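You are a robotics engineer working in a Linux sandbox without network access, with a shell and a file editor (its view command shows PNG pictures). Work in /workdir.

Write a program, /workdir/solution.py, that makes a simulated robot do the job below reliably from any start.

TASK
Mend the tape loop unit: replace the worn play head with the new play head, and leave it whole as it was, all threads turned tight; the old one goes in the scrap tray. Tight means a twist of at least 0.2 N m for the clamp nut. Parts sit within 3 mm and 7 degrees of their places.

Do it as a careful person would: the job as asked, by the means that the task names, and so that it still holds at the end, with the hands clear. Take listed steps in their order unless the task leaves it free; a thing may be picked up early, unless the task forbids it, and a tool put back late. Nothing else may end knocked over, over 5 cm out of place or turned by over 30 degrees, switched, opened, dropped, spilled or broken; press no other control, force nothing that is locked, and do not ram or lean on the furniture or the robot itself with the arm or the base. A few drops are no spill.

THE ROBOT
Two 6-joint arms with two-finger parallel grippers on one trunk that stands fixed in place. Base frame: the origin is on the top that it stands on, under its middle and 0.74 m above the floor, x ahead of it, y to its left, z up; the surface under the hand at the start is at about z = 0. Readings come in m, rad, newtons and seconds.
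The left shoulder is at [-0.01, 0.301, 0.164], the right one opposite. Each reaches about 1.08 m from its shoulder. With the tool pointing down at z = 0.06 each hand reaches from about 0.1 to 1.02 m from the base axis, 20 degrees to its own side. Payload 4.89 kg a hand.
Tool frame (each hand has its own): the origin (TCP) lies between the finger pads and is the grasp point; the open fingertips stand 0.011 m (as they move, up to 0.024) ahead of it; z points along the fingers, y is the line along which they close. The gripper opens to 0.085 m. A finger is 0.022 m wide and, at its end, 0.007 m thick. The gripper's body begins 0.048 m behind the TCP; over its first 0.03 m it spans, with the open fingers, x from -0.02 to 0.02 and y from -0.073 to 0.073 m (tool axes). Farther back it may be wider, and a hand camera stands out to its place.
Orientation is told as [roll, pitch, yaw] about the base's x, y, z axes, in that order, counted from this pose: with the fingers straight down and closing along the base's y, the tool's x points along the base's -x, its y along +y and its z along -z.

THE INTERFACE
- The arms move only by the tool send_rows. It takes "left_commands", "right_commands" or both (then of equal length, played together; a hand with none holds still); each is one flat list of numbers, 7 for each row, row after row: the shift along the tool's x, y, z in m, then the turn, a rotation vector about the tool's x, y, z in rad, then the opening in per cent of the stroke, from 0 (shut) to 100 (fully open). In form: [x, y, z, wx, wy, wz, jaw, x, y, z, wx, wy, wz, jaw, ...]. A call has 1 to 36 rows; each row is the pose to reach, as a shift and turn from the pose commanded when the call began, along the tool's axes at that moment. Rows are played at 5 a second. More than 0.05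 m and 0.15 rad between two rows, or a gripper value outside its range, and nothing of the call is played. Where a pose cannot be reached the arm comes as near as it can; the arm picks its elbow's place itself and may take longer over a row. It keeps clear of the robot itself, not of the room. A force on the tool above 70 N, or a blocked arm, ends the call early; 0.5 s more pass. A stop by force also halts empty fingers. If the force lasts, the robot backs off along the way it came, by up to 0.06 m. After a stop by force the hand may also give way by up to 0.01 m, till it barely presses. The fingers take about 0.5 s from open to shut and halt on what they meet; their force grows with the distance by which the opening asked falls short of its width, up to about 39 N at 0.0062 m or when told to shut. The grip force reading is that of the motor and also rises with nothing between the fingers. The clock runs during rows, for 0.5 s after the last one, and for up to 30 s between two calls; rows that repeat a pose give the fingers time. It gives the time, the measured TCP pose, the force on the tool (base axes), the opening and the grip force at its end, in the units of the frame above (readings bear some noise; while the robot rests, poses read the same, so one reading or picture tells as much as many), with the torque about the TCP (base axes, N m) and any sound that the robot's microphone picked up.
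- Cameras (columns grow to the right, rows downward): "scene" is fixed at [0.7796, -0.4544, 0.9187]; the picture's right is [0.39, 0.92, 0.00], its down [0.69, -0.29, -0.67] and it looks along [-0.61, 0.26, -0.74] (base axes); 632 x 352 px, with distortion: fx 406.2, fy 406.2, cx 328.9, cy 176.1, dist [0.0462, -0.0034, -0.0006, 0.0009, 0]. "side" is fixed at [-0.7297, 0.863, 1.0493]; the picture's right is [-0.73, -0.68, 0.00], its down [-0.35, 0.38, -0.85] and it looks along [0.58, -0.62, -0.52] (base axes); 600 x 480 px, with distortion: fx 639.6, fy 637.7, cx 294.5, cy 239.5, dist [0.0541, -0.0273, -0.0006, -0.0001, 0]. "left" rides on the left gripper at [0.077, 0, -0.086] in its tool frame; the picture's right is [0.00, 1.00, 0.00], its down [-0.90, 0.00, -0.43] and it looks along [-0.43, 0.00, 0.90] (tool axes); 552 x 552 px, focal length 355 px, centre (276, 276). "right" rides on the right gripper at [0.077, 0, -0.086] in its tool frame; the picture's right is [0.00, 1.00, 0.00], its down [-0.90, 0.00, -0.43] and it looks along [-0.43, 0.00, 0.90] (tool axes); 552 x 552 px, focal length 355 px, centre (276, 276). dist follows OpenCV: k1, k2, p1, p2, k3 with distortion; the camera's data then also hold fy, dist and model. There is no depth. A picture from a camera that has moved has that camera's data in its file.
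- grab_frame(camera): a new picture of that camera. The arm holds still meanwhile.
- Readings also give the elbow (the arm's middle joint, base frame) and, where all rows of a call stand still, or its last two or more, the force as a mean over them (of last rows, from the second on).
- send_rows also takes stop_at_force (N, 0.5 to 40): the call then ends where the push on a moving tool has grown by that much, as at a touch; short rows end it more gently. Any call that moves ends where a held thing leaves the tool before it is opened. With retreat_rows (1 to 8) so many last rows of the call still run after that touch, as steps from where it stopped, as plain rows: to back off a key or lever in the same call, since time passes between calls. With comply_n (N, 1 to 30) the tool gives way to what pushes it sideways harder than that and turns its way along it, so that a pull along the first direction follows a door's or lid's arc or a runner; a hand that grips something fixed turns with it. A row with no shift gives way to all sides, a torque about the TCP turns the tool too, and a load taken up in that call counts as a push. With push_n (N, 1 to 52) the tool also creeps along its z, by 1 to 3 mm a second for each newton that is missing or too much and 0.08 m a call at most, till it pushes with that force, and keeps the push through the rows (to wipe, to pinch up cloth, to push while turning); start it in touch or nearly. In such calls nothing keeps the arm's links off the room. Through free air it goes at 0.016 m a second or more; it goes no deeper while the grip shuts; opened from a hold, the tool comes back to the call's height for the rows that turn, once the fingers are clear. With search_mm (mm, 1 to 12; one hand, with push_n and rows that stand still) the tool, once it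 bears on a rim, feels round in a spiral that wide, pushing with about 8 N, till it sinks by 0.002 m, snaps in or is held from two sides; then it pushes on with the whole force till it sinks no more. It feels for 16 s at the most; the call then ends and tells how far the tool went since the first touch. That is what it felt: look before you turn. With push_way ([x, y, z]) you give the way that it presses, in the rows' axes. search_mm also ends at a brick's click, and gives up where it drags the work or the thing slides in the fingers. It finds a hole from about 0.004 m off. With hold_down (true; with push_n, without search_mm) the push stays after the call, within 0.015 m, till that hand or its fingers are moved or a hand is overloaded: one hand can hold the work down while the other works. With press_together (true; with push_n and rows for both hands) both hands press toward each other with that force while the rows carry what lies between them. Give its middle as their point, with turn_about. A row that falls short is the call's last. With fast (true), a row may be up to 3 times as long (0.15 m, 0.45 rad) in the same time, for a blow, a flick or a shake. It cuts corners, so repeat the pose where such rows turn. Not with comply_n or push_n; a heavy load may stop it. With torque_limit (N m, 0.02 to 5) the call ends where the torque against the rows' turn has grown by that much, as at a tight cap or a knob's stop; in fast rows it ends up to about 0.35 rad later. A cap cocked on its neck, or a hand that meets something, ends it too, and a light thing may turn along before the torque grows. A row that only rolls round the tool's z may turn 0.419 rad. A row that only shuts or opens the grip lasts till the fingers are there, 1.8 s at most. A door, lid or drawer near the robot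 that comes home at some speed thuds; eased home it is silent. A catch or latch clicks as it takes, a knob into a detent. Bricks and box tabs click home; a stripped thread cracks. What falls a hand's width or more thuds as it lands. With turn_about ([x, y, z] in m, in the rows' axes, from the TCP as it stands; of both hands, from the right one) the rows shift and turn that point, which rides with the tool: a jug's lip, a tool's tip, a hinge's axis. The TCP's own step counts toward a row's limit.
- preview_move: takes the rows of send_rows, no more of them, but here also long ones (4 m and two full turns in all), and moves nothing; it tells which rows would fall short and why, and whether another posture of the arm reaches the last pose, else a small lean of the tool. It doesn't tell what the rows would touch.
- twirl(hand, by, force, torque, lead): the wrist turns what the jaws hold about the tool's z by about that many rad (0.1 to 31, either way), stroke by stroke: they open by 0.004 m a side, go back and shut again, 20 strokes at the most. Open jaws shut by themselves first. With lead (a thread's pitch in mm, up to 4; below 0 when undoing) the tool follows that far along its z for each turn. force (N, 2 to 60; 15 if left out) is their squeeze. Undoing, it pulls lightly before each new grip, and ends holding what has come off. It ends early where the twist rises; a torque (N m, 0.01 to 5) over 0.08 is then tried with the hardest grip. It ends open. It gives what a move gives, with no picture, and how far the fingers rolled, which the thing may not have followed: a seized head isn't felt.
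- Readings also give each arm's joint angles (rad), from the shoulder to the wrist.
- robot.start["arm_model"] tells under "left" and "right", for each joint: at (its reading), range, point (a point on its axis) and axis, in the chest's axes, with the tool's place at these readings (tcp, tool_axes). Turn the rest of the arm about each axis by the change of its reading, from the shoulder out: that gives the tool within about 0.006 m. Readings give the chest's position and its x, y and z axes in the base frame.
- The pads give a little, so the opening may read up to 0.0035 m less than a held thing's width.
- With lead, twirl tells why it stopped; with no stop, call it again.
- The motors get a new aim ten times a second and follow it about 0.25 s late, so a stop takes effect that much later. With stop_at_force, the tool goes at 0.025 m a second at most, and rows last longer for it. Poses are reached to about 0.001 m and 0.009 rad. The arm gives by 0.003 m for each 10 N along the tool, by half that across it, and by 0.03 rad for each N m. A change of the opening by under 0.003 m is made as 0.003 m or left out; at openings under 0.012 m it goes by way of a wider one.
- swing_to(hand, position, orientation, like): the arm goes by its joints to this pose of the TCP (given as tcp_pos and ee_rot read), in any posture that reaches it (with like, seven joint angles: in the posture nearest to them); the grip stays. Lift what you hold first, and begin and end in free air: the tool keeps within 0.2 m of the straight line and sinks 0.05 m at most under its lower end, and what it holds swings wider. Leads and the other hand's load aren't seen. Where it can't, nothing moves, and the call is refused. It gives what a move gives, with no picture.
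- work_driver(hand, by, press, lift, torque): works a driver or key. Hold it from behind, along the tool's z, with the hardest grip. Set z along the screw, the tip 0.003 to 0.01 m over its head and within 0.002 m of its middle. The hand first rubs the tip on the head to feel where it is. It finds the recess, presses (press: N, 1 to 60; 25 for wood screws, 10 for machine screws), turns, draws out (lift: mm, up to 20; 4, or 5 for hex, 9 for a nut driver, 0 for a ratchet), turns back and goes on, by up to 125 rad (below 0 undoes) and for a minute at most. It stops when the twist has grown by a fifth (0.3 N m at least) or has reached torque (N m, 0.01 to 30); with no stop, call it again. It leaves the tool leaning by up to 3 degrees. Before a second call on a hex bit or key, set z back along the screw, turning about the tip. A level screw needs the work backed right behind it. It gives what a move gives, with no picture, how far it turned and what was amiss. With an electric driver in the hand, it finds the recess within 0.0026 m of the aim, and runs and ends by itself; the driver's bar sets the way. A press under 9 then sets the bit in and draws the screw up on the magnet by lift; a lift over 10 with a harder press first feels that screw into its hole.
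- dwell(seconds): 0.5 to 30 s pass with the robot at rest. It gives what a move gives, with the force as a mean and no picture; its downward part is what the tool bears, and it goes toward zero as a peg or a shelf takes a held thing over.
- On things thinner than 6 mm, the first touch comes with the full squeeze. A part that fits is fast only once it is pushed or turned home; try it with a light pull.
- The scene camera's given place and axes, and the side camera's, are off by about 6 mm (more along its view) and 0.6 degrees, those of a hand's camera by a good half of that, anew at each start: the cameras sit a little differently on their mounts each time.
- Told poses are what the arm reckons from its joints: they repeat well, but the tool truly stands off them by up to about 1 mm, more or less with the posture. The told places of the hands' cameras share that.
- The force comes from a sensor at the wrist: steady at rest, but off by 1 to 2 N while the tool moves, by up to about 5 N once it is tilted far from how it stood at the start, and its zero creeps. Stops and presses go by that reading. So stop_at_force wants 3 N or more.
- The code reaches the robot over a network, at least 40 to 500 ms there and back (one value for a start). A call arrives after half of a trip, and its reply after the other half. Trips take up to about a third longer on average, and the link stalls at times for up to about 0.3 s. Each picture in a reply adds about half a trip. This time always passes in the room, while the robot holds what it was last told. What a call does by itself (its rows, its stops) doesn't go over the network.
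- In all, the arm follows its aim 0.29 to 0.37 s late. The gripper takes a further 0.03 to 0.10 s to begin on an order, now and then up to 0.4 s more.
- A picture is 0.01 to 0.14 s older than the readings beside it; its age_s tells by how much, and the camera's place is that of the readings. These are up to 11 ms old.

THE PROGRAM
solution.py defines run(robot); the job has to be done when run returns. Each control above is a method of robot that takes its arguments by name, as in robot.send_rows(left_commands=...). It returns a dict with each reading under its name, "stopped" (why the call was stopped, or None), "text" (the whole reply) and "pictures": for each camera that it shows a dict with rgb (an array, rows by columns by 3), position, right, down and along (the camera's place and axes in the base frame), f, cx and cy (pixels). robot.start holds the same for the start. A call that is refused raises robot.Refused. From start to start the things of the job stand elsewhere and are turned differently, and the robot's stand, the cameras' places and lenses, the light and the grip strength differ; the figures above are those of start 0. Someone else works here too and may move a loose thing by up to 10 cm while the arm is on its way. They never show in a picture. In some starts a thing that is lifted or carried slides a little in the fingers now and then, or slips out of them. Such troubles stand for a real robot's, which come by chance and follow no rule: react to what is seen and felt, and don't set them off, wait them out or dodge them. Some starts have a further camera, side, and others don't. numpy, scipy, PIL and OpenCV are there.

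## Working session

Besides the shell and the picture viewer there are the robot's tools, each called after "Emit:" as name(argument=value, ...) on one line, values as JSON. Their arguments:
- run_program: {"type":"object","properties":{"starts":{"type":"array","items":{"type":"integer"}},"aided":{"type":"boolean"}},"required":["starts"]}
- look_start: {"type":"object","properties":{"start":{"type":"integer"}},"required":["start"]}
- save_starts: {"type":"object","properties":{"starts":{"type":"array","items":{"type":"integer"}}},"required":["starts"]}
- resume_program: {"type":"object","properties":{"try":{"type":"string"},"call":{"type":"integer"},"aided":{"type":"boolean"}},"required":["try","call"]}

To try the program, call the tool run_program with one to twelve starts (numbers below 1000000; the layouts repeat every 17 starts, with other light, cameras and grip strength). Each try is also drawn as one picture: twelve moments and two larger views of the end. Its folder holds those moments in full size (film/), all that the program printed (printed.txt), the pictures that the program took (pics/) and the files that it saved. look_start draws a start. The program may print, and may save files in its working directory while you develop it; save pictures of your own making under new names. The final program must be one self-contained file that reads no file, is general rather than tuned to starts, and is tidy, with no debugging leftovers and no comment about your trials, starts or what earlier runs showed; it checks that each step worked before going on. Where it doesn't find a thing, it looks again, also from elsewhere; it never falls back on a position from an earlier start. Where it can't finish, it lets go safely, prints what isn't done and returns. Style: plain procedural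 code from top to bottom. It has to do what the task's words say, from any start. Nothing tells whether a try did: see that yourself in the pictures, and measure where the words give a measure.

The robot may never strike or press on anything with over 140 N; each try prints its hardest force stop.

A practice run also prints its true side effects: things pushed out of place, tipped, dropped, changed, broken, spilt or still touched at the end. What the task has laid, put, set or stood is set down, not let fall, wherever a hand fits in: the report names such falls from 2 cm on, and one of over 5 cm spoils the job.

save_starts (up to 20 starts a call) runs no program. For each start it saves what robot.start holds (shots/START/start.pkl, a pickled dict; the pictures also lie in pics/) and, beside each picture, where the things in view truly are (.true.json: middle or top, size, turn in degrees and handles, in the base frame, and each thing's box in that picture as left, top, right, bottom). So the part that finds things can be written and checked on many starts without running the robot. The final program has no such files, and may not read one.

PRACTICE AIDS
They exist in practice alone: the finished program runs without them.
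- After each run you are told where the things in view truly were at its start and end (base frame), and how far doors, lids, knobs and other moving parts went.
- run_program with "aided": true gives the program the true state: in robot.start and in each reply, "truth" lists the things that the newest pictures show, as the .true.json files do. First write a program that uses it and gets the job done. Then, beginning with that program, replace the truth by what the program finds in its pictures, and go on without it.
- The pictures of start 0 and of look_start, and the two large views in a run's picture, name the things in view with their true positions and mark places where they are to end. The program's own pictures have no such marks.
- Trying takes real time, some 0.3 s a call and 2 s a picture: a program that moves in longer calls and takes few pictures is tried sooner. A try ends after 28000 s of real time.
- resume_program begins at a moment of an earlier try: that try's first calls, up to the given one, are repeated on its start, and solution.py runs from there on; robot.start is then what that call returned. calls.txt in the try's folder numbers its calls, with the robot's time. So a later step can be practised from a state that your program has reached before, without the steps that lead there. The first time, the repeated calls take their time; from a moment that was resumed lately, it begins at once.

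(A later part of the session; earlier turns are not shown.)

```bash
cd /workdir; d=runs/040_start224; n=$(grep -n "STEP remove left nut" $d/log.txt | head -1 | cut -d: -f1); tail -n +$n $d/log.txt | grep -v "preview\|PIC\|turn_nut\|wind_back" | cut -c1-170 | head -90
```

```text
==== STEP remove left nut t 186.1
110 t191 travel<go_over<approach 16  [140.9, 132.5, 192.9] [0.0, -0.75] F [0.8, -0.5, -0.1] T 0.0 w 85.1  
   FIND unit r 0.11 q 1.00 unit [144.8, 52.4, 0.0] -87.8 ERR [-0.3, 0.9] 0.2 tilt 0 0.1s
112 t193 move<line_up<grasp 2  [142.5, 130.3, 192.8] [0.01, -0.75] F [0.8, -0.3, -0.6] T 0.0 w 40.7  
113 t196 move<grasp<take 10 {'stop_at_force': 6} [142.1, 130.1, 143.1] [0.0, -0.75] F [0.5, -0.7, 0.8] T 0.02 w 40.7  
114 t198 set_opening<grasp<take 1  [141.9, 129.9, 143.3] [0.0, -0.75] F [-0.3, -1.4, 1.5] T 0.03 w 24.7  
130 t246 move<unscrew<take 1  [142.0, 129.9, 148.3] [-0.0, 2.04] F [1.7, -2.2, -9.7] T 0.03 w 24.3 IH [-0.0, -0.0, 0.0] y0 t0 
131 t247 move<unscrew<take 1  [142.0, 129.9, 148.3] [-0.0, 2.04] F [0.2, 0.3, -0.6] T 0.01 w 24.3 IH [-0.0, -0.0, 0.0] y0 t0 
135 t258 move<unscrew<take 1  [141.9, 129.7, 149.3] [0.0, 2.04] F [1.4, -1.7, -8.1] T 0.01 w 24.7 IH [-1.0, -0.0, 0.0] y0 t0 
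136 t260 move<unscrew<take 1  [141.9, 129.7, 149.3] [-0.0, 2.04] F [-0.4, 0.7, 0.7] T 0.0 w 24.7 IH [-1.0, -0.0, 0.0] y0 t0 
140 t270 move<unscrew<take 1  [142.0, 130.2, 153.1] [-0.0, 2.04] F [0.9, 0.3, 0.0] T 0.0 w 24.7 IH [-0.0, 0.0, 0.0] y0 t0 
141 t273 move<take<remove 7  [141.7, 130.1, 164.8] [-0.0, 2.04] F [0.8, 0.2, -0.8] T -0.02 w 24.7 IH [0.0, -0.0, 0.0] y0 t0 
142 t274 move<rise<take 2  [141.6, 130.2, 173.3] [-0.0, 2.04] F [0.7, -0.2, -0.6] T -0.01 w 24.7 IH [0.0, -0.0, 1.0] y0 t0 
144 t277 travel<bring_over<lay_down 25  [191.4, 138.2, 153.7] [0.0, 1.66] F [0.8, 0.2, 0.1] T 0.01 w 22.4 IH [17.0, 42.0, 45.0] y0 t90 stopped in row 8 (left hand): the h
####  Trying again, as the left nut slipped out of the fingers.
145 t279 move<rise<empty_hand 4  [191.4, 138.1, 186.9] [0.0, 1.66] F [1.1, 0.4, -0.7] T -0.01 w 22.4  
147 t282 travel<compare<hunt 6  [146.5, 6.4, 226.5] [0.1, 1.61] F [1.2, -0.1, -0.8] T -0.03 w 85.1  
150 t287 travel<compare<hunt 16  [128.6, 52.9, 226.6] [0.1, 0.04] F [0.2, -0.1, -0.1] T -0.02 w 85.1  
153 t293 travel<compare<hunt 16  [142.9, 99.8, 226.6] [0.1, -1.53] F [0.5, -0.5, -0.2] T 0.03 w 85.1  
156 t298 travel<compare<hunt 16  [161.6, 53.9, 227.0] [0.1, -3.11] F [-0.3, 0.2, -0.2] T 0.02 w 85.1  
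159 t305 travel<compare<hunt 26  [269.8, -220.3, 359.7] [0.15, 0.0] F [0.7, -0.2, -0.7] T -0.02 w 85.1  
162 t309 travel<compare<hunt 8  [299.4, 0.4, 420.2] [0.15, 0.0] F [1.3, -0.7, -0.8] T -0.03 w 85.1  
165 t314 travel<compare<hunt 12  [359.1, 330.1, 420.7] [0.19, 0.0] F [1.2, -1.6, 0.0] T -0.07 w 85.1  
168 t317 travel<compare<hunt 8  [549.8, 349.1, 420.1] [0.31, 0.0] F [1.3, -1.2, 0.0] T -0.1 w 85.1  
   OUTLINE left nut r 0.2 q 0.53 [138.0, 127.0, 89.0] tilt 38  3.4s
   OUTLINE left nut r 0.5 q 0.71 [138.0, 127.0, 91.0] tilt 37  2.9s
   FIT compare q 0.24 [0.2, 0.5, -0.6, -6.1, 2.2, 1.0]
171 t329 travel<look_at<compare 16  [142.3, 126.3, 202.3] [0.2, -0.6] F [1.3, 0.3, 0.1] T 0.03 w 85.1  
174 t333 travel<look_at<compare 10  [143.1, 128.3, 202.7] [0.2, 0.29] F [0.9, -1.1, -0.6] T -0.07 w 85.1  
177 t338 travel<look_at<compare 16  [138.9, 122.1, 202.8] [0.2, -1.5] F [0.6, 0.5, 0.6] T 0.05 w 85.1  
   FIND left nut r 0.019 q 0.00 nut [0.0, 0.0, 0.0] -0.0 ERR [-148.0, 26.0] -2.0 tilt 0 0.0s
180 t341 travel<look_at<hunt 6  [185.7, 151.2, 191.2] [0.2, -1.2] F [0.8, -0.4, 0.1] T 0.05 w 85.1  
183 t345 travel<look_at<hunt 10  [177.8, 142.3, 191.4] [0.2, -0.3] F [1.1, -1.1, 0.1] T -0.05 w 85.1  
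   FIND left nut r 0.2 q 0.00 nut [0.0, 0.0, 0.0] -0.0 ERR [-151.0, -117.0] 32.0 tilt 90 0.2s
186 t350 survey<<genexpr><hunt 16  [549.9, 350.1, 420.0] [0.3, 0.0] F [1.8, -0.1, -0.6] T -0.05 w 85.1  
189 t354 survey<<genexpr><hunt 6  [360.2, 329.9, 420.1] [0.2, 0.0] F [1.2, -0.4, -0.3] T -0.04 w 85.1  
192 t357 survey<<genexpr><hunt 9  [298.6, -0.3, 419.5] [0.15, -0.0] F [0.8, 0.4, -1.0] T -0.01 w 85.1  
195 t361 survey<<genexpr><hunt 7  [271.4, -220.8, 360.8] [0.15, 0.0] F [1.4, -0.3, -0.4] T -0.03 w 85.1  
   FIND left nut r 0.5 q 0.04 nut [100.4, 371.8, 0.0] 179.8 ERR [-47.6, 397.8] -2.2 tilt 0 4.2s
198 t368 survey<<genexpr><hunt 7  [330.2, -249.1, 420.3] [0.05, -0.6] F [0.7, -0.1, -0.2] T 0.0 w 85.1  
201 t372 survey<<genexpr><hunt 8  [359.8, 50.7, 419.9] [0.05, -0.8] F [0.1, -0.3, -0.4] T -0.01 w 85.1  
204 t376 survey<<genexpr><hunt 11  [420.3, 300.6, 419.7] [0.1, 0.5] F [0.3, -0.6, 0.1] T -0.01 w 85.1  
207 t379 survey<<genexpr><hunt 6  [420.5, 499.8, 419.7] [0.35, 0.6] F [0.9, -1.8, -0.8] T -0.15 w 85.1  
   FIND left nut r 0.5 q 0.34 nut [56.5, -82.0, 0.0] 179.8  3.9s
==== STEP remove right nut t 379.1
210 t391 travel<go_over<approach 18  [147.6, -25.4, 191.8] [0.0, -0.74] F [0.6, 0.6, -0.1] T 0.01 w 85.1  
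   FIND unit r 0.11 q 0.98 unit [145.1, 53.0, 0.0] -87.9 ERR [0.1, 1.5] 0.1 tilt 0 0.1s
212 t393 move<line_up<grasp 2  [148.0, -25.4, 191.8] [0.0, -0.74] F [0.4, 0.7, 0.2] T 0.01 w 40.3  
213 t396 move<grasp<take 10 {'stop_at_force': 6} [148.1, -25.1, 142.7] [0.0, -0.74] F [0.4, -0.3, 0.8] T 0.02 w 40.3  
214 t397 set_opening<grasp<take 1  [147.7, -25.5, 143.2] [0.0, -0.74] F [-0.8, -2.5, 0.7] T -0.01 w 24.7  
233 t457 move<unscrew<take 1  [148.0, -25.6, 149.2] [0.0, 1.69] F [-1.6, -6.7, -8.4] T -0.01 w 24.3 IH [0.0, -0.0, 1.0] y0 t0 
234 t458 move<unscrew<take 1  [148.0, -25.5, 149.2] [0.0, 1.69] F [-2.6, -4.6, -0.6] T 0.0 w 24.3 IH [0.0, 0.0, 1.0] y0 t0 
238 t470 move<unscrew<take 1  [148.1, -25.5, 153.2] [0.0, 1.69] F [0.8, 0.4, -1.0] T 0.01 w 24.7 IH [0.0, -1.0, 1.0] y0 t0 
239 t472 move<take<remove 7  [148.4, -24.8, 165.3] [0.0, 1.69] F [1.5, 0.5, -1.0] T 0.01 w 24.7 IH [0.0, -1.0, 1.0] y0 t0 
240 t474 move<rise<take 2  [148.2, -24.7, 173.7] [0.0, 1.69] F [0.7, -0.1, -0.8] T 0.0 w 24.7 IH [0.0, -1.0, 1.0] y0 t0 
242 t480 travel<bring_over<lay_down 22  [214.4, -22.6, 123.3] [0.0, 0.04] F [1.2, 0.6, -0.6] T 0.01 w 24.7 IH [-1.0, -0.0, 1.0] y0 t0 
243 t481 move<line_up<lower_onto 2  [214.5, -22.5, 123.2] [0.0, 0.03] F [1.3, 0.3, -0.6] T 0.02 w 24.7 IH [-0.0, -1.0, 1.0] y0 t0 
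244 t484 move<lower_onto<lay_down 14 {'stop_at_force': 4} [213.8, -22.8, 108.0] [0.0, 0.03] F [0.4, 0.1, 0.4] T 0.02 w 24.7 IH [-0.0, -0.0, 0.0] y0 t0 stopped in row 7 (l
245 t485 set_opening<release<lay_down 1  [213.9, -22.6, 108.0] [0.0, 0.03] F [0.1, 0.1, -0.2] T 0.01 w 38.8  
246 t486 move<rise<release 3  [213.6, -21.5, 144.1] [0.0, 0.03] F [0.8, -0.2, -0.5] T 0.01 w 38.8  
==== STEP remove bar t 486.3
248 t491 travel<go_over<approach 16  [144.7, 53.3, 183.2] [-0.0, -1.53] F [0.6, 0.0, -0.5] T 0.01 w 85.1  
   FIND unit r 0.11 q 0.95 unit [145.0, 53.1, 0.0] -87.8 ERR [-0.0, 1.5] 0.2 tilt 0 0.1s
250 t494 move<line_up<grasp 2  [144.8, 53.2, 183.2] [-0.0, -1.53] F [0.5, -0.2, -0.5] T 0.01 w 34.6  
251 t496 move<grasp<take 10 {'stop_at_force': 6} [145.0, 52.8, 133.7] [0.0, -1.53] F [0.5, 0.5, 0.6] T 0.02 w 34.6  
252 t498 set_opening<grasp<take 1  [145.0, 52.8, 133.9] [0.0, -1.53] F [0.1, 1.1, 1.4] T 0.0 w 17.9  
253 t499 set_opening<take<remove 1  [144.9, 52.8, 133.9] [0.0, -1.53] F [0.9, 0.6, 0.4] T 0.0 w 17.9 IH [-1.0, -0.0, -0.0] y-0 t0 
254 t501 move<take<remove 7  [144.8, 52.9, 146.0] [0.0, -1.53] F [-0.2, -0.4, -1.2] T 0.0 w 17.9 IH [-1.0, 0.0, -0.0] y-0 t0 
255 t503 move<rise<take 5  [144.6, 52.9, 172.4] [0.0, -1.53] F [0.9, 0.3, -1.5] T 0.0 w 17.9 IH [-1.0, 0.0, 0.0] y-0 t0 
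257 t513 travel<bring_over<lay_down 36  [380.7, 293.8, 105.0] [-0.0, -0.04] F [0.2, 0.1, -1.4] T 0.01 w 17.9 IH [-1.0, 0.0, -0.0] y0 t0 
258 t518 travel<bring_over<lay_down 21  [575.2, 280.5, 40.1] [-0.0, 0.79] F [0.6, 0.2, -0.5] T 0.01 w 17.9 IH [-2.0, -1.0, -0.0] y-0 t1 
259 t520 move<line_up<lower_onto 2  [575.4, 280.5, 39.9] [0.0, 0.79] F [0.3, -0.2, -1.1] T 0.02 w 17.9 IH [-2.0, -1.0, -1.0] y-0 t0 
260 t522 move<lower_onto<lay_down 14 {'stop_at_force': 4} [575.3, 280.2, 25.6] [0.0, 0.79] F [0.1, -0.7, 2.0] T 0.01 w 17.9 IH [-2.0, -1.0, -1.0] y-0 t0 stopped in row 7 
261 t524 set_opening<release<lay_down 1  [575.3, 280.3, 25.6] [0.0, 0.79] F [0.8, -1.0, 0.2] T 0.02 w 32.3  
262 t528 move<rise<release 14  [574.8, 281.1, 229.4] [0.0, 0.79] F [0.5, -0.1, -0.7] T 0.0 w 32.3  
==== STEP remove shield t 527.7
264 t533 travel<go_over<approach 20  [144.0, 54.5, 171.5] [-0.0, -1.54] F [0.5, 0.1, -0.3] T 0.01 w 85.1  
   FIND unit r 0.11 q 0.90 unit [145.1, 53.3, 0.0] -87.8 ERR [0.1, 1.8] 0.2 tilt 0 0.1s
266 t535 move<line_up<grasp 2  [145.9, 53.6, 171.8] [-0.0, -1.53] F [0.2, 0.7, -0.6] T 0.0 w 45.2  
267 t538 move<grasp<take 10 {'stop_at_force': 6} [144.7, 52.9, 123.0] [0.0, -1.53] F [0.9, 0.6, 0.0] T 0.02 w 45.2  
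268 t539 set_opening<grasp<take 1  [145.2, 53.1, 123.0] [0.01, -1.52] F [0.9, 0.8, 0.2] T 0.01 w 28.9  
269 t540 set_opening<take<remove 1  [145.2, 53.1, 123.0] [0.01, -1.52] F [1.1, 0.8, 0.3] T 0.01 w 29.3 IH [-1.0, 1.0, -1.0] y-1 t0 
270 t543 move<take<remove 7  [144.9, 53.4, 135.2] [0.01, -1.52] F [1.3, 0.5, -1.1] T 0.0 w 29.3 IH [-2.0, 0.0, -0.0] y-1 t0 
271 t544 move<rise<take 3  [145.1, 53.4, 147.0] [0.01, -1.52] F [0.9, -0.1, -1.3] T 0.0 w 29.3 IH [-2.0, -0.0, -1.0] y-1 t0 
273 t548 travel<bring_over<lay_down 9  [211.2, 55.9, 122.7] [-0.0, -1.54] F [1.1, -0.2, -0.3] T 0.03 w 28.9 IH [-2.0, 1.0, 0.0] y0 t1 
274 t549 move<line_up<lower_onto 2  [211.1, 55.8, 122.8] [-0.0, -1.54] F [1.3, -0.2, -0.2] T 0.03 w 28.9 IH [-2.0, 1.0, -1.0] y0 t1 
275 t551 move<lower_onto<lay_down 14 {'stop_at_force': 4} [211.1, 55.4, 107.0] [0.0, -1.53] F [0.8, -0.2, 0.6] T 0.01 w 28.9 IH [-2.0, 1.0, -1.0] y-1 t0 stopped in row 8 
276 t553 set_opening<release<lay_down 1  [211.1, 55.5, 107.0] [0.0, -1.53] F [0.7, 0.1, -0.1] T 0.02 w 43.3  
277 t555 move<rise<release 4  [211.1, 55.6, 152.3] [0.0, -1.53] F [1.0, -0.5, -0.4] T -0.02 w 43.3  
==== STEP remove left nut t 554.9
```

```bash
cd /workdir; d=runs/040_start224; tail -n 12 $d/log.txt | cut -c1-250; grep -n "PIC" $d/log.txt | cut -c1-70 | sed -n 20,60p | awk '{printf "%s %s %s | ", $2,$3,$4} END{print ""}'; cat dev/show.py | head -30; cat dev/t28.py
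```

```text
270 t543 move<take<remove 7  [144.9, 53.4, 135.2] [0.01, -1.52] F [1.3, 0.5, -1.1] T 0.0 w 29.3 IH [-2.0, 0.0, -0.0] y-1 t0 
271 t544 move<rise<take 3  [145.1, 53.4, 147.0] [0.01, -1.52] F [0.9, -0.1, -1.3] T 0.0 w 29.3 IH [-2.0, -0.0, -1.0] y-1 t0 
273 t548 travel<bring_over<lay_down 9  [211.2, 55.9, 122.7] [-0.0, -1.54] F [1.1, -0.2, -0.3] T 0.03 w 28.9 IH [-2.0, 1.0, 0.0] y0 t1 
274 t549 move<line_up<lower_onto 2  [211.1, 55.8, 122.8] [-0.0, -1.54] F [1.3, -0.2, -0.2] T 0.03 w 28.9 IH [-2.0, 1.0, -1.0] y0 t1 
275 t551 move<lower_onto<lay_down 14 {'stop_at_force': 4} [211.1, 55.4, 107.0] [0.0, -1.53] F [0.8, -0.2, 0.6] T 0.01 w 28.9 IH [-2.0, 1.0, -1.0] y-1 t0 stopped in row 8 (left hand): the force on the tool changed by as much as was asked; the commande
276 t553 set_opening<release<lay_down 1  [211.1, 55.5, 107.0] [0.0, -1.53] F [0.7, 0.1, -0.1] T 0.02 w 43.3  
277 t555 move<rise<release 4  [211.1, 55.6, 152.3] [0.0, -1.53] F [1.0, -0.5, -0.4] T -0.02 w 43.3  
==== STEP remove left nut t 554.9
####  Stopped, as the hand cannot get at the left nut. Not done: secure the left nut; secure the right nut; secure the bar; secure the shield; look at the heads; put the worn head in the scrap tray; fit the new head; fit the shield; fit the bar; fit 
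278 t559 move<rise<empty_hand 1  [211.2, 55.6, 152.0] [0.0, -1.53] F [0.7, -0.2, -0.2] T -0.01 w 43.3  
280 t563 travel<let_go<_run_code 14  [359.2, 329.4, 420.7] [0.2, -0.0] F [0.6, -0.4, -1.5] T -0.03 w 85.1  
==== END t 563.2 mount [-6.5, -1.0, 4.4, 3.5, -1.0, -1.8]
look<look<survey PIC 20 | look<look<survey PIC 21 | look<look<survey PIC 22 | look<look<survey PIC 23 | look<look<confirm PIC 24 | look<look<compare PIC 25 | look<look<compare PIC 26 | look<look<compare PIC 27 | look<look<compare PIC 28 | look<look<compare PIC 29 | look<look<compare PIC 30 | look<look<compare PIC 31 | look<look<compare PIC 32 | look<look<look_at PIC 33 | look<look<look_at PIC 34 | look<look<look_at PIC 35 | look<look<look_at PIC 36 | look<look<look_at PIC 37 | look<look<survey PIC 38 | look<look<survey PIC 39 | look<look<survey PIC 40 | look<look<survey PIC 41 | look<look<survey PIC 42 | look<look<survey PIC 43 | look<look<survey PIC 44 | look<look<survey PIC 45 | look<look<confirm PIC 46 | look<look<confirm PIC 47 | look<look<confirm PIC 48 | 
# show.py run:pics ... plain pictures
from tu import *
ims=[]; S=int(os.environ.get('SZ',400))
for a in sys.argv[1:]:
    r,ns=a.split(':'); r=r.replace('_','_start')
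    for n in ns.split(','):
        im=cv2.imread('/workdir/runs/%s/v%03d.png'%(r,int(n)))[::-1,::-1]; im=np.ascontiguousarray(cv2.resize((255*(im/255)**.7).astype(np.uint8),(S,S),interpolation=cv2.INTER_AREA))
        cv2.putText(im,r+' '+n,(3,14),0,.5,(255,255,0),1); ims.append(im)
sheet(ims,int(os.environ.get('C',3)))
from tu import *
import sol as M
from sol import *
run=sys.argv[1].replace('_','_start'); name=sys.argv[2]
n=int(sorted(glob.glob(f'/workdir/runs/{run}/v*.pkl'))[-1][-7:-4]); v=loadv(M,run,n); state.setdefault('tried',[])
pose=where(name); print(between(where('unit'),pose), middle_of(name,between(where('unit'),pose))*1000, shape_of(name)); print('leaflet',between(where('unit'),where('leaflet'))[:3,3])
t0=time.time(); g=awkward_grips(name); print(len(g),'grips',time.time()-t0)
for grip in g[:10]:
    h=hand_of(pose@grip); print(h,headroom([h],opening_for(name,grip),0.004,name),windings(h)!=[])
m=middle_of(name,pose); top=np.r_[m[:2],top_of(name,m[None],0.003)[0]]; yu=yaw_of(where('unit'))
for off in (0,.008,.012):
  for lean in (0,.35,.6):
    hs=np.array([hand_with_tips_at(top+off*heading(yu+PI/2)+[0,0,0.011*np.sin(lean)],yu+t*PI/6,lean) for t in range(12)])
    print(off,lean,(headroom(hs,0,0.004,name)*1000).round())
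```

```bash
cd /workdir; SZ=460 python3 dev/show.py 040_224:25,26,27,28,33,34; cat dev/tu.py; cat dev/t27.py; cat dev/cmp.py; cat dev/t24.py
```

```text
import sys,pickle,time,glob,os; sys.path.insert(0,'/workdir/dev')
import numpy as np, cv2
np.set_printoptions(precision=2,suppress=True,linewidth=200)
def load(M,f):
    d=pickle.load(open(f,'rb')); v=M.make_view(d['pictures']['left'],d['last']['left_grip_width'] if 'last' in d else 0.085); v['truth']={t['name']:t for t in d.get('truth',[])}; v['last']=d.get('last'); v['name']=f
    return v
def crop(M,v,edges,T,half,size=300,text=''):
    c=M.apply(T,edges[:,:3].mean(0)); uv=M.project(v,c); d=np.linalg.norm(c-v['told'][:3,3]); s=size/(2*half*v['f']/d)
    A=np.array([[-s,0,size/2+s*uv[0]],[0,-s,size/2+s*uv[1]]])
    im=cv2.warpAffine(v['rgb'][:,:,::-1],A,(size,size),flags=cv2.INTER_CUBIC); im=np.ascontiguousarray((255*np.clip(im/max(np.percentile(im,99.5),1),0,1)**.7).astype(np.uint8))
    t=M.trace(v,edges,T,2)
    for i,p in enumerate(M.project(v,M.apply(T,edges[:,:3]))@A[:,:2].T+A[:,2]):
        if np.abs(p).max()<1e4: cv2.circle(im,(int(p[0]),int(p[1])),1,(0,255,0) if t['weights'][i]>.3 and abs(t['offsets'][i])<1.2 else (0,0,255) if t['seen'][i] else (255,0,0),-1)
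    cv2.putText(im,text,(3,14),0,.45,(255,255,0),1)
    return im
def sheet(ims,cols,out='/workdir/tmp/m.png'):
    ims=list(ims)
    while len(ims)%cols: ims.append(ims[0]*0)
    cv2.imwrite(out,np.vstack([np.hstack(ims[i:i+cols]) for i in range(0,len(ims),cols)]))
def rundir(s): return f'/workdir/runs/{"008" if s in (2,3,8,11) else "013"}_start{s}'
def loadv(M,run,n,restore=True):
    f=f'/workdir/runs/{run}/v{n:03d}'; d=pickle.load(open(f+'.pkl','rb')); p=dict(d['pic'],rgb=cv2.imread(f+'.png')[:,:,::-1])
    v=M.make_view(p,d['width']); v['truth']=d['truth']; v['st']=d['state']; v['tcp']=d['tcp']
    if restore: M.state.update(pickle.loads(pickle.dumps(d['state'])))
    return v
def full(M,v,edges,T,size=552,text=''):
    im=np.ascontiguousarray((255*(v['rgb'][::-1,::-1,::-1]/255)**.7).astype(np.uint8)); im=cv2.resize(im,(size,size),interpolation=cv2.INTER_CUBIC); k=size/552
    t=M.trace(v,edges,T,2)
    for i,p in enumerate((551.5-M.project(v,M.apply(T,edges[:,:3])))*k):
        if np.abs(p).max()<1e4: cv2.circle(im,(int(p[0]),int(p[1])),1,(0,255,0) if t['weights'][i]>.3 and abs(t['offsets'][i])<1.2 else (0,0,255) if t['seen'][i] else (255,0,0),-1)
    cv2.putText(im,text,(3,14),0,.45,(255,255,0),1)
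    return im
# regression of fit_outline: t27.py module runs
import sys,importlib; mod=sys.argv[1]; sys.modules['sol']=importlib.import_module(mod)
from t16 import *
for run in sorted(os.path.basename(r) for p in sys.argv[2:] for r in glob.glob('/workdir/runs/%s_*'%p)):
    last_name=None
    for k in range(len(compares(run))):
        name,pairs=load_compare(run,k); views=[v for _,v in pairs]; last=state['things'][name][:3,3]*[1,1,0]
        for key,val in (('strayed',set()),('wedged',set())): state.setdefault(key,val)
        t0=time.time(); pose,q=fit_outline(name,views,[changes(v,o,name) for o,v in pairs],last,.2); c=middle_of(name,pose); t=truth(name,views,c)
        print(f'{run[:3]}_{run[9:]}:{k} {name.replace(" ","_")} {q:.2f} {np.degrees(np.arccos(abs(pose[2,2]))):.0f}',*(c*1000).round().astype(int),*(((np.array(t['centre'])*1000).round().astype(int).tolist()+[t['tilt']]) if t else ['-']*4),'%.1f'%(time.time()-t0),flush=True)
import numpy as np
a=[l.split() for l in open('../tmp/old.txt')]; b=[l.split() for l in open('../tmp/new.txt')]
for x,y in zip(a,b):
    p,q=np.array(x[4:7],float),np.array(y[4:7],float)
    if np.linalg.norm(p-q)>3 or abs(float(x[3])-float(y[3]))>15 and 'nut' not in x[1]:
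        e=lambda p,r:(p-np.array(r[7:10],float)).astype(int).tolist() if r[7]!='-' else p.astype(int).tolist()
        print(x[0],x[1],'old',x[2],x[3],e(p,x),'new',y[2],y[3],e(q,y),'true tilt',y[10])
print(np.mean([float(x[-1]) for x in a]),np.mean([float(x[-1]) for x in b]))
# close crops of a thing: t24.py truthname run:pics
from tu import *
import sol as M
ims=[]; name=sys.argv[1]; half=float(os.environ.get('H',.026))
for a in sys.argv[2:]:
    r,ns=a.split(':'); r=r.replace('_','_start')
    for n in ns.split(','):
        v=loadv(M,r,int(n)); t=[t for t in v['truth'] if t['name']==name]
        if not t: continue
        t=t[0]; e=np.zeros((1,12)); e[0,3]=1
        ims.append(crop(M,v,e,M.frame(t['centre']),half,int(os.environ.get('SZ',260)),f"{r[:3]}_{r[9:]} {n} y{t['yaw']} t{t['tilt']}"))
sheet(ims,int(os.environ.get('C',5)))
```

View /workdir/tmp/m.png

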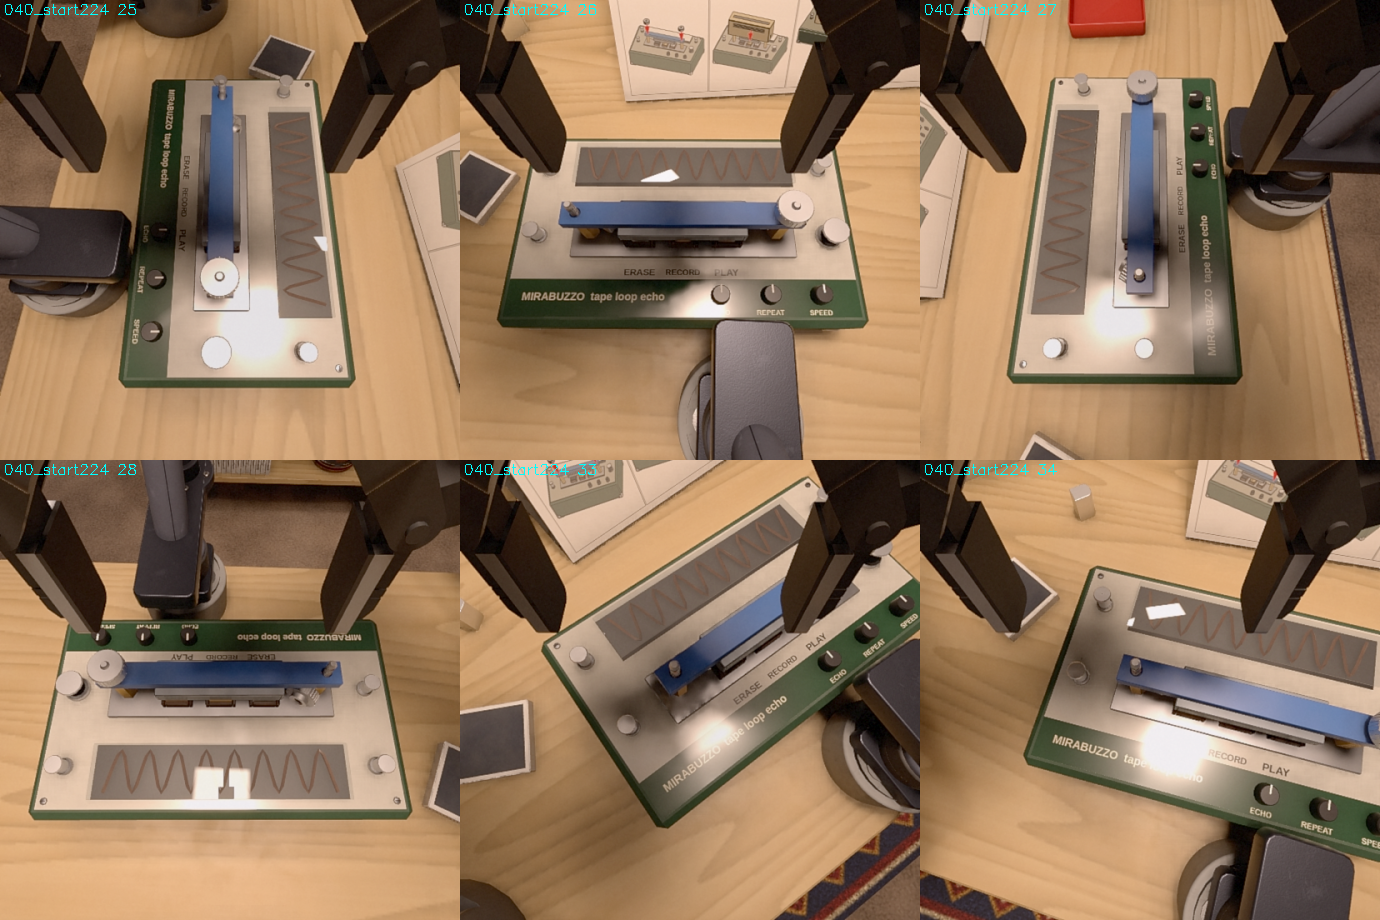

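```bash
cd /workdir; d=runs/040_start216; n=$(grep -n "STEP refit cover" $d/log.txt | head -1 | cut -d: -f1); tail -n +$n $d/log.txt | grep -v "preview\|PIC" | sed -e 's/stopped in row.*/STOP/' | cut -c1-165 | head -70
```

```text
==== STEP refit cover t 800.5
397 t804 travel<go_over<approach 12  [377.5, 491.5, 110.6] [-0.0, 0.01] F [0.2, -0.3, 1.0] T 0.01 w 85.3  
   FIND cover r 0.11 q 0.99 cover [379.8, 489.2, 0.0] 0.0 ERR [0.8, -0.8] 0.0 tilt 0 0.1s
399 t806 move<line_up<grasp 2  [379.6, 489.2, 110.6] [0.01, -0.0] F [0.1, 0.0, 0.6] T 0.0 w 82.5  
400 t810 move<grasp<take 14 {'stop_at_force': 6} [379.8, 488.8, 44.7] [0.0, -0.0] F [0.6, 0.3, 1.4] T -0.01 w 82.5  
401 t812 set_opening<grasp<take 1  [379.8, 488.7, 45.0] [-0.0, -0.0] F [0.7, 0.1, 1.3] T -0.01 w 52.1  
402 t814 move<rise<take 6  [379.9, 488.7, 80.9] [-0.0, -0.0] F [0.9, -0.6, -0.4] T 0.01 w 52.1 IH [1.0, -1.0, 0.0] y0 t0 
404 t822 travel<bring_over<fit_in 36  [278.3, 208.3, 178.5] [0.0, -1.35] F [0.8, 0.6, 0.4] T -0.01 w 52.1 IH [1.0, -0.0, -0.0] y0 t0 
405 t826 travel<bring_over<fit_in 14  [213.7, 97.9, 212.5] [0.0, -1.63] F [1.0, 0.2, 0.3] T -0.02 w 52.1 IH [1.0, -1.0, -0.0] y-0 t0 
407 t827 move<line_up<fit_in 2  [213.7, 98.0, 212.5] [0.0, -1.63] F [1.2, 0.4, 0.7] T -0.02 w 52.1 IH [1.0, -1.0, -1.0] y-0 t0 
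408 t835 move<fit_in<refit 34 {'stop_at_force': 4} [213.8, 97.7, 120.8] [0.0, -1.63] F [0.3, 0.3, 1.7] T -0.01 w 52.1 IH [0.0, -1.0, -2.0] y-0 t0 STOP
409 t836 set_opening<release<refit 1  [213.8, 97.7, 120.8] [0.0, -1.63] F [0.3, 0.2, 1.4] T 0.0 w 82.2  
410 t838 move<rise<release 5  [213.9, 98.4, 183.2] [0.0, -1.63] F [0.3, 0.1, 0.7] T -0.02 w 82.2  
411 t840 set_opening<refit 1  [214.0, 98.4, 183.0] [0.0, -1.64] F [0.2, 0.4, 0.6] T -0.01 w 85.3  
   FIND unit r 0.11 q 0.89 unit [213.3, 98.7, 0.0] -93.8 ERR [0.2, -1.1] 0.2 tilt 0 0.1s
413 t842 set_opening<press_cover<refit 1  [214.0, 98.4, 183.0] [0.0, -1.64] F [0.1, 0.1, 0.6] T -0.01 w 0.0  
414 t842 move<press_cover<refit 1  [214.0, 98.4, 183.0] [0.0, -1.64] F [0.0, 0.4, 0.5] T -0.01 w 0.0  
415 t845 move<press_cover<refit 10 {'stop_at_force': 4} [213.6, 98.1, 165.3] [0.0, -1.64] F [0.4, -0.1, 2.3] T -0.01 w 0.0  STOP
416 t848 push<press_cover<refit 12 {'push_n': 25} [213.7, 98.0, 164.9] [-0.0, -1.64] F [-2.0, 1.0, 25.5] T 0.02 w 0.0  
417 t849 move<push<press_cover 1  [213.4, 98.2, 165.2] [-0.0, -1.64] F [0.7, 0.8, 6.8] T -0.01 w 0.0  
418 t852 push<press_cover<refit 12 {'push_n': 38} [214.0, 97.9, 164.8] [-0.0, -1.64] F [-3.4, 3.3, 37.7] T 0.0 w 0.0  
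419 t854 move<push<press_cover 1  [213.3, 98.1, 165.1] [-0.0, -1.64] F [0.0, -1.3, 9.9] T 0.01 w 0.0  
420 t857 push<press_cover<refit 12 {'push_n': 50} [214.7, 97.8, 164.5] [-0.0, -1.64] F [-3.9, 3.5, 48.3] T 0.01 w 0.0  
421 t858 move<push<press_cover 1  [213.6, 98.2, 165.2] [-0.0, -1.64] F [0.0, -1.3, 12.8] T -0.03 w 0.0  
422 t859 move<rise<press_cover 2  [213.5, 99.0, 178.6] [-0.0, -1.64] F [0.7, 0.1, 0.6] T -0.02 w 0.0  
####  Trying again, as the cover did not snap home.
423 t860 move<rise<empty_hand 1  [213.4, 98.7, 182.5] [-0.0, -1.64] F [0.3, 0.2, 0.5] T -0.02 w 0.0  
425 t862 travel<go_over<approach 4  [213.4, 99.0, 183.2] [-0.0, -1.63] F [0.2, 0.2, 0.5] T -0.02 w 85.3  
   FIND unit r 0.11 q 0.85 unit [213.0, 98.4, 0.0] -93.8 ERR [-0.1, -1.4] 0.2 tilt 0 0.1s
427 t864 move<line_up<grasp 2  [213.1, 97.8, 183.0] [-0.0, -1.64] F [0.4, 0.2, 0.8] T -0.02 w 82.5  
428 t867 move<grasp<take 14 {'stop_at_force': 6} [212.6, 98.3, 116.7] [-0.0, -1.64] F [0.4, 0.0, 1.9] T -0.01 w 82.5  
429 t869 set_opening<grasp<take 1  [213.1, 98.5, 117.1] [0.0, -1.64] F [0.8, 0.5, 1.7] T 0.01 w 52.4  
430 t871 move<take<fit_in 7  [212.9, 98.8, 128.8] [0.0, -1.64] F [0.2, 0.2, -0.3] T -0.01 w 52.4 IH [0.0, 0.0, -3.0] y-0 t2 
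431 t875 move<rise<take 14  [212.7, 98.7, 212.5] [0.0, -1.64] F [0.4, 0.5, -0.6] T -0.02 w 52.4 IH [0.0, -1.0, -3.0] y-0 t2 
433 t877 travel<bring_over<fit_in 4  [212.8, 98.9, 212.3] [0.0, -1.64] F [0.6, 0.0, -0.7] T -0.02 w 52.4 IH [0.0, -1.0, -3.0] y-0 t2 
435 t879 move<line_up<fit_in 2  [212.8, 98.9, 212.3] [0.0, -1.64] F [0.4, -0.1, -0.6] T -0.02 w 52.4 IH [0.0, -1.0, -3.0] y-0 t2 
436 t886 move<fit_in<refit 35 {'stop_at_force': 4} [213.6, 97.7, 119.8] [0.0, -1.63] F [0.5, 0.0, 0.6] T -0.02 w 52.4 IH [0.0, -1.0, -3.0] y0 t1 STOP
437 t888 set_opening<release<refit 1  [213.6, 97.7, 119.6] [0.0, -1.63] F [0.5, -0.1, 0.9] T -0.02 w 82.5  
438 t890 move<rise<release 5  [213.5, 97.8, 182.9] [-0.0, -1.63] F [0.2, 0.4, 0.7] T -0.01 w 82.5  
439 t891 set_opening<refit 1  [213.5, 97.8, 182.8] [-0.0, -1.63] F [0.3, 0.1, 0.7] T -0.01 w 85.3  
   FIND unit r 0.11 q 0.89 unit [213.2, 98.5, 0.0] -93.8 ERR [0.2, -1.3] 0.2 tilt 0 0.1s
441 t893 set_opening<press_cover<refit 1  [213.5, 97.8, 182.7] [-0.0, -1.63] F [0.1, 0.3, 0.9] T -0.01 w 0.0  
442 t894 move<press_cover<refit 1  [213.6, 98.6, 182.6] [-0.0, -1.63] F [0.4, -0.1, 0.9] T -0.02 w 0.0  
443 t897 move<press_cover<refit 9 {'stop_at_force': 4} [213.7, 98.5, 165.5] [-0.0, -1.63] F [0.3, -0.1, 2.0] T -0.01 w 0.0  STOP
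444 t900 push<press_cover<refit 12 {'push_n': 25} [213.7, 98.3, 165.0] [0.0, -1.63] F [-1.6, 3.7, 25.6] T 0.02 w 0.0  
445 t901 move<push<press_cover 1  [213.8, 98.3, 165.3] [0.0, -1.63] F [0.4, 0.1, 4.2] T 0.0 w 0.0  
446 t904 push<press_cover<refit 12 {'push_n': 38} [213.9, 98.4, 164.9] [0.0, -1.63] F [-3.6, 3.4, 37.7] T -0.01 w 0.0  
447 t905 move<push<press_cover 1  [213.6, 98.2, 165.0] [-0.0, -1.63] F [-0.1, -1.3, 9.6] T -0.02 w 0.0  
448 t908 push<press_cover<refit 12 {'push_n': 50} [214.5, 97.9, 164.8] [0.0, -1.63] F [-3.1, 4.7, 48.9] T 0.0 w 0.0  
449 t909 move<push<press_cover 1  [213.6, 98.4, 165.1] [-0.0, -1.63] F [0.1, -0.6, 15.0] T 0.0 w 0.0  
450 t910 move<rise<press_cover 2  [212.8, 99.2, 178.6] [-0.0, -1.63] F [0.4, -0.2, 0.6] T -0.02 w 0.0  
####  Trying again, as the cover did not snap home.
451 t912 move<rise<empty_hand 1  [213.2, 99.1, 182.8] [-0.0, -1.63] F [0.6, 0.3, 0.8] T -0.03 w 0.0  
453 t914 travel<go_over<approach 4  [213.0, 98.1, 182.6] [0.0, -1.64] F [0.8, 0.1, 1.1] T -0.02 w 85.3  
   FIND unit r 0.11 q 0.89 unit [213.0, 98.5, 0.0] -93.8 ERR [-0.1, -1.2] 0.2 tilt 0 0.1s
455 t916 move<line_up<grasp 2  [213.0, 98.1, 182.6] [0.0, -1.64] F [1.0, 0.2, 1.2] T -0.02 w 82.5  
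456 t919 move<grasp<take 14 {'stop_at_force': 6} [213.1, 98.4, 116.9] [-0.0, -1.64] F [0.5, -0.3, 1.4] T -0.02 w 82.5  
457 t921 set_opening<grasp<take 1  [213.5, 98.9, 117.1] [0.0, -1.64] F [1.2, 4.1, 2.0] T -0.01 w 52.4  
458 t923 move<take<fit_in 7  [213.2, 98.2, 128.9] [0.0, -1.64] F [0.6, 0.2, -0.3] T -0.03 w 52.4 IH [0.0, -0.0, -3.0] y-0 t2 
459 t927 move<rise<take 14  [213.5, 98.7, 212.7] [0.0, -1.64] F [-0.2, -0.9, 0.1] T -0.02 w 52.4 IH [-0.0, -0.0, -3.0] y-0 t1 
461 t929 travel<bring_over<fit_in 4  [213.5, 98.7, 212.5] [0.0, -1.64] F [-0.2, -0.5, -0.2] T -0.02 w 52.4 IH [-0.0, -0.0, -3.0] y-0 t1 
463 t931 move<line_up<fit_in 2  [213.4, 98.8, 212.3] [0.0, -1.64] F [0.3, -0.8, -0.1] T -0.01 w 52.4 IH [-0.0, -0.0, -3.0] y-0 t1 
464 t938 move<fit_in<refit 35 {'stop_at_force': 4} [213.0, 99.2, 117.1] [0.0, -1.64] F [0.5, 2.3, 1.3] T -0.01 w 52.4 IH [-1.0, 0.0, -4.0] y-0 t1 STOP
465 t939 set_opening<release<refit 1  [213.0, 99.1, 117.1] [0.0, -1.64] F [0.5, 0.4, 1.3] T -0.04 w 82.5  
466 t941 move<rise<release 5  [212.9, 99.3, 182.9] [0.0, -1.64] F [0.4, -0.1, 0.7] T -0.01 w 82.5  
467 t943 set_opening<refit 1  [212.9, 99.3, 182.9] [0.0, -1.64] F [0.6, -0.5, 0.9] T -0.02 w 85.3  
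   FIND unit r 0.11 q 0.87 unit [213.0, 98.7, 0.0] -93.8 ERR [-0.0, -1.1] 0.2 tilt 0 0.1s
469 t945 set_opening<press_cover<refit 1  [212.9, 99.3, 182.9] [0.0, -1.64] F [0.3, -0.4, 0.8] T -0.02 w 0.0  
470 t946 move<press_cover<refit 1  [212.9, 98.3, 182.9] [0.0, -1.64] F [0.7, -0.2, 0.8] T -0.02 w 0.0  
471 t948 move<press_cover<refit 9 {'stop_at_force': 4} [213.3, 97.9, 162.8] [0.0, -1.64] F [0.6, -0.3, 2.6] T -0.02 w 0.0  STOP
```

```bash
cd /workdir; grep -B5 -A2 "MOVED head cover" runs/040_start218/log.txt | grep -v "preview" | cut -c1-170; echo; grep -B2 -A5 "ended early" runs/040_start214/log.txt | grep -v "preview" | cut -c1-170
```

```text
80 t104 move<rise<take 14  [172.9, 77.9, 212.6] [0.0, -1.8] F [0.5, 0.1, -1.2] T -0.01 w 52.1 IH [-0.0, 0.0, -0.0] y0 t0 
82 t114 travel<bring_over<lay_down 36  [380.7, 391.2, 141.6] [-0.0, -0.97] F [0.3, -0.1, -1.1] T 0.03 w 52.1 IH [-1.0, 0.0, -0.0] y-0 t0 
83 t117 travel<bring_over<lay_down 14  [410.7, 444.8, 80.8] [-0.0, 0.0] F [0.9, 0.0, -0.5] T 0.01 w 52.1 IH [0.0, 0.0, -0.0] y-0 t0 
84 t118 move<line_up<lower_onto 2  [410.6, 444.8, 80.8] [-0.0, 0.0] F [0.8, -0.1, -0.7] T 0.01 w 52.1 IH [0.0, 0.0, -0.0] y-0 t0 
85 t122 move<lower_onto<lay_down 21 {'stop_at_force': 4} [410.4, 444.9, 45.2] [0.0, 0.0] F [0.0, 0.2, -1.0] T 0.01 w 52.1 IH [0.0, 0.0, -1.0] y-0 t0 stopped in row 15 (le
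   !!MOVED head cover [0.41, 0.445, 0.033] 0.0 0 -> [0.41, 0.431, 0.033] 0.0 0
86 t124 set_opening<release<lay_down 1  [410.6, 444.9, 45.1] [-0.0, 0.0] F [0.7, 0.3, 0.1] T 0.01 w 82.1  
87 t126 move<rise<release 5  [410.2, 444.7, 110.9] [-0.0, 0.0] F [0.9, 0.1, 0.3] T 0.0 w 82.1  

61 t100 move<take<remove 7  [193.0, 91.8, 128.6] [0.0, -1.87] F [0.1, -0.6, -1.2] T -0.01 w 52.4 IH [-1.0, 0.0, -1.0] y0 t0 heard: pop
62 t103 move<rise<take 14  [192.7, 91.6, 192.1] [0.0, -1.87] F [0.6, 0.1, -0.3] T 0.0 w 37.6 IH [-0.0, 1.0, 74.0] y-1 t0 stopped in row 11 (left hand): the held thing lef
####  Trying again, as a move ended early: stopped in row 11 (left hand): the held thing left the tool; the commanded pose is now the measured one.
63 t104 move<rise<empty_hand 3  [192.9, 91.7, 212.2] [0.0, -1.87] F [-0.4, -0.1, 0.0] T 0.0 w 0.0 IH [-0.0, 1.0, 94.0] y-1 t0 
####  Trying again, as the cover slipped out of the fingers.
64 t106 move<rise<empty_hand 7  [192.8, 91.8, 278.5] [0.0, -1.87] F [0.0, 0.2, 0.2] T 0.0 w 0.0  
66 t113 travel<compare<hunt 29  [180.4, 47.7, 227.3] [0.1, 1.27] F [-0.4, -0.8, 0.5] T 0.01 w 85.2  
67 look<look<compare PIC 16
```

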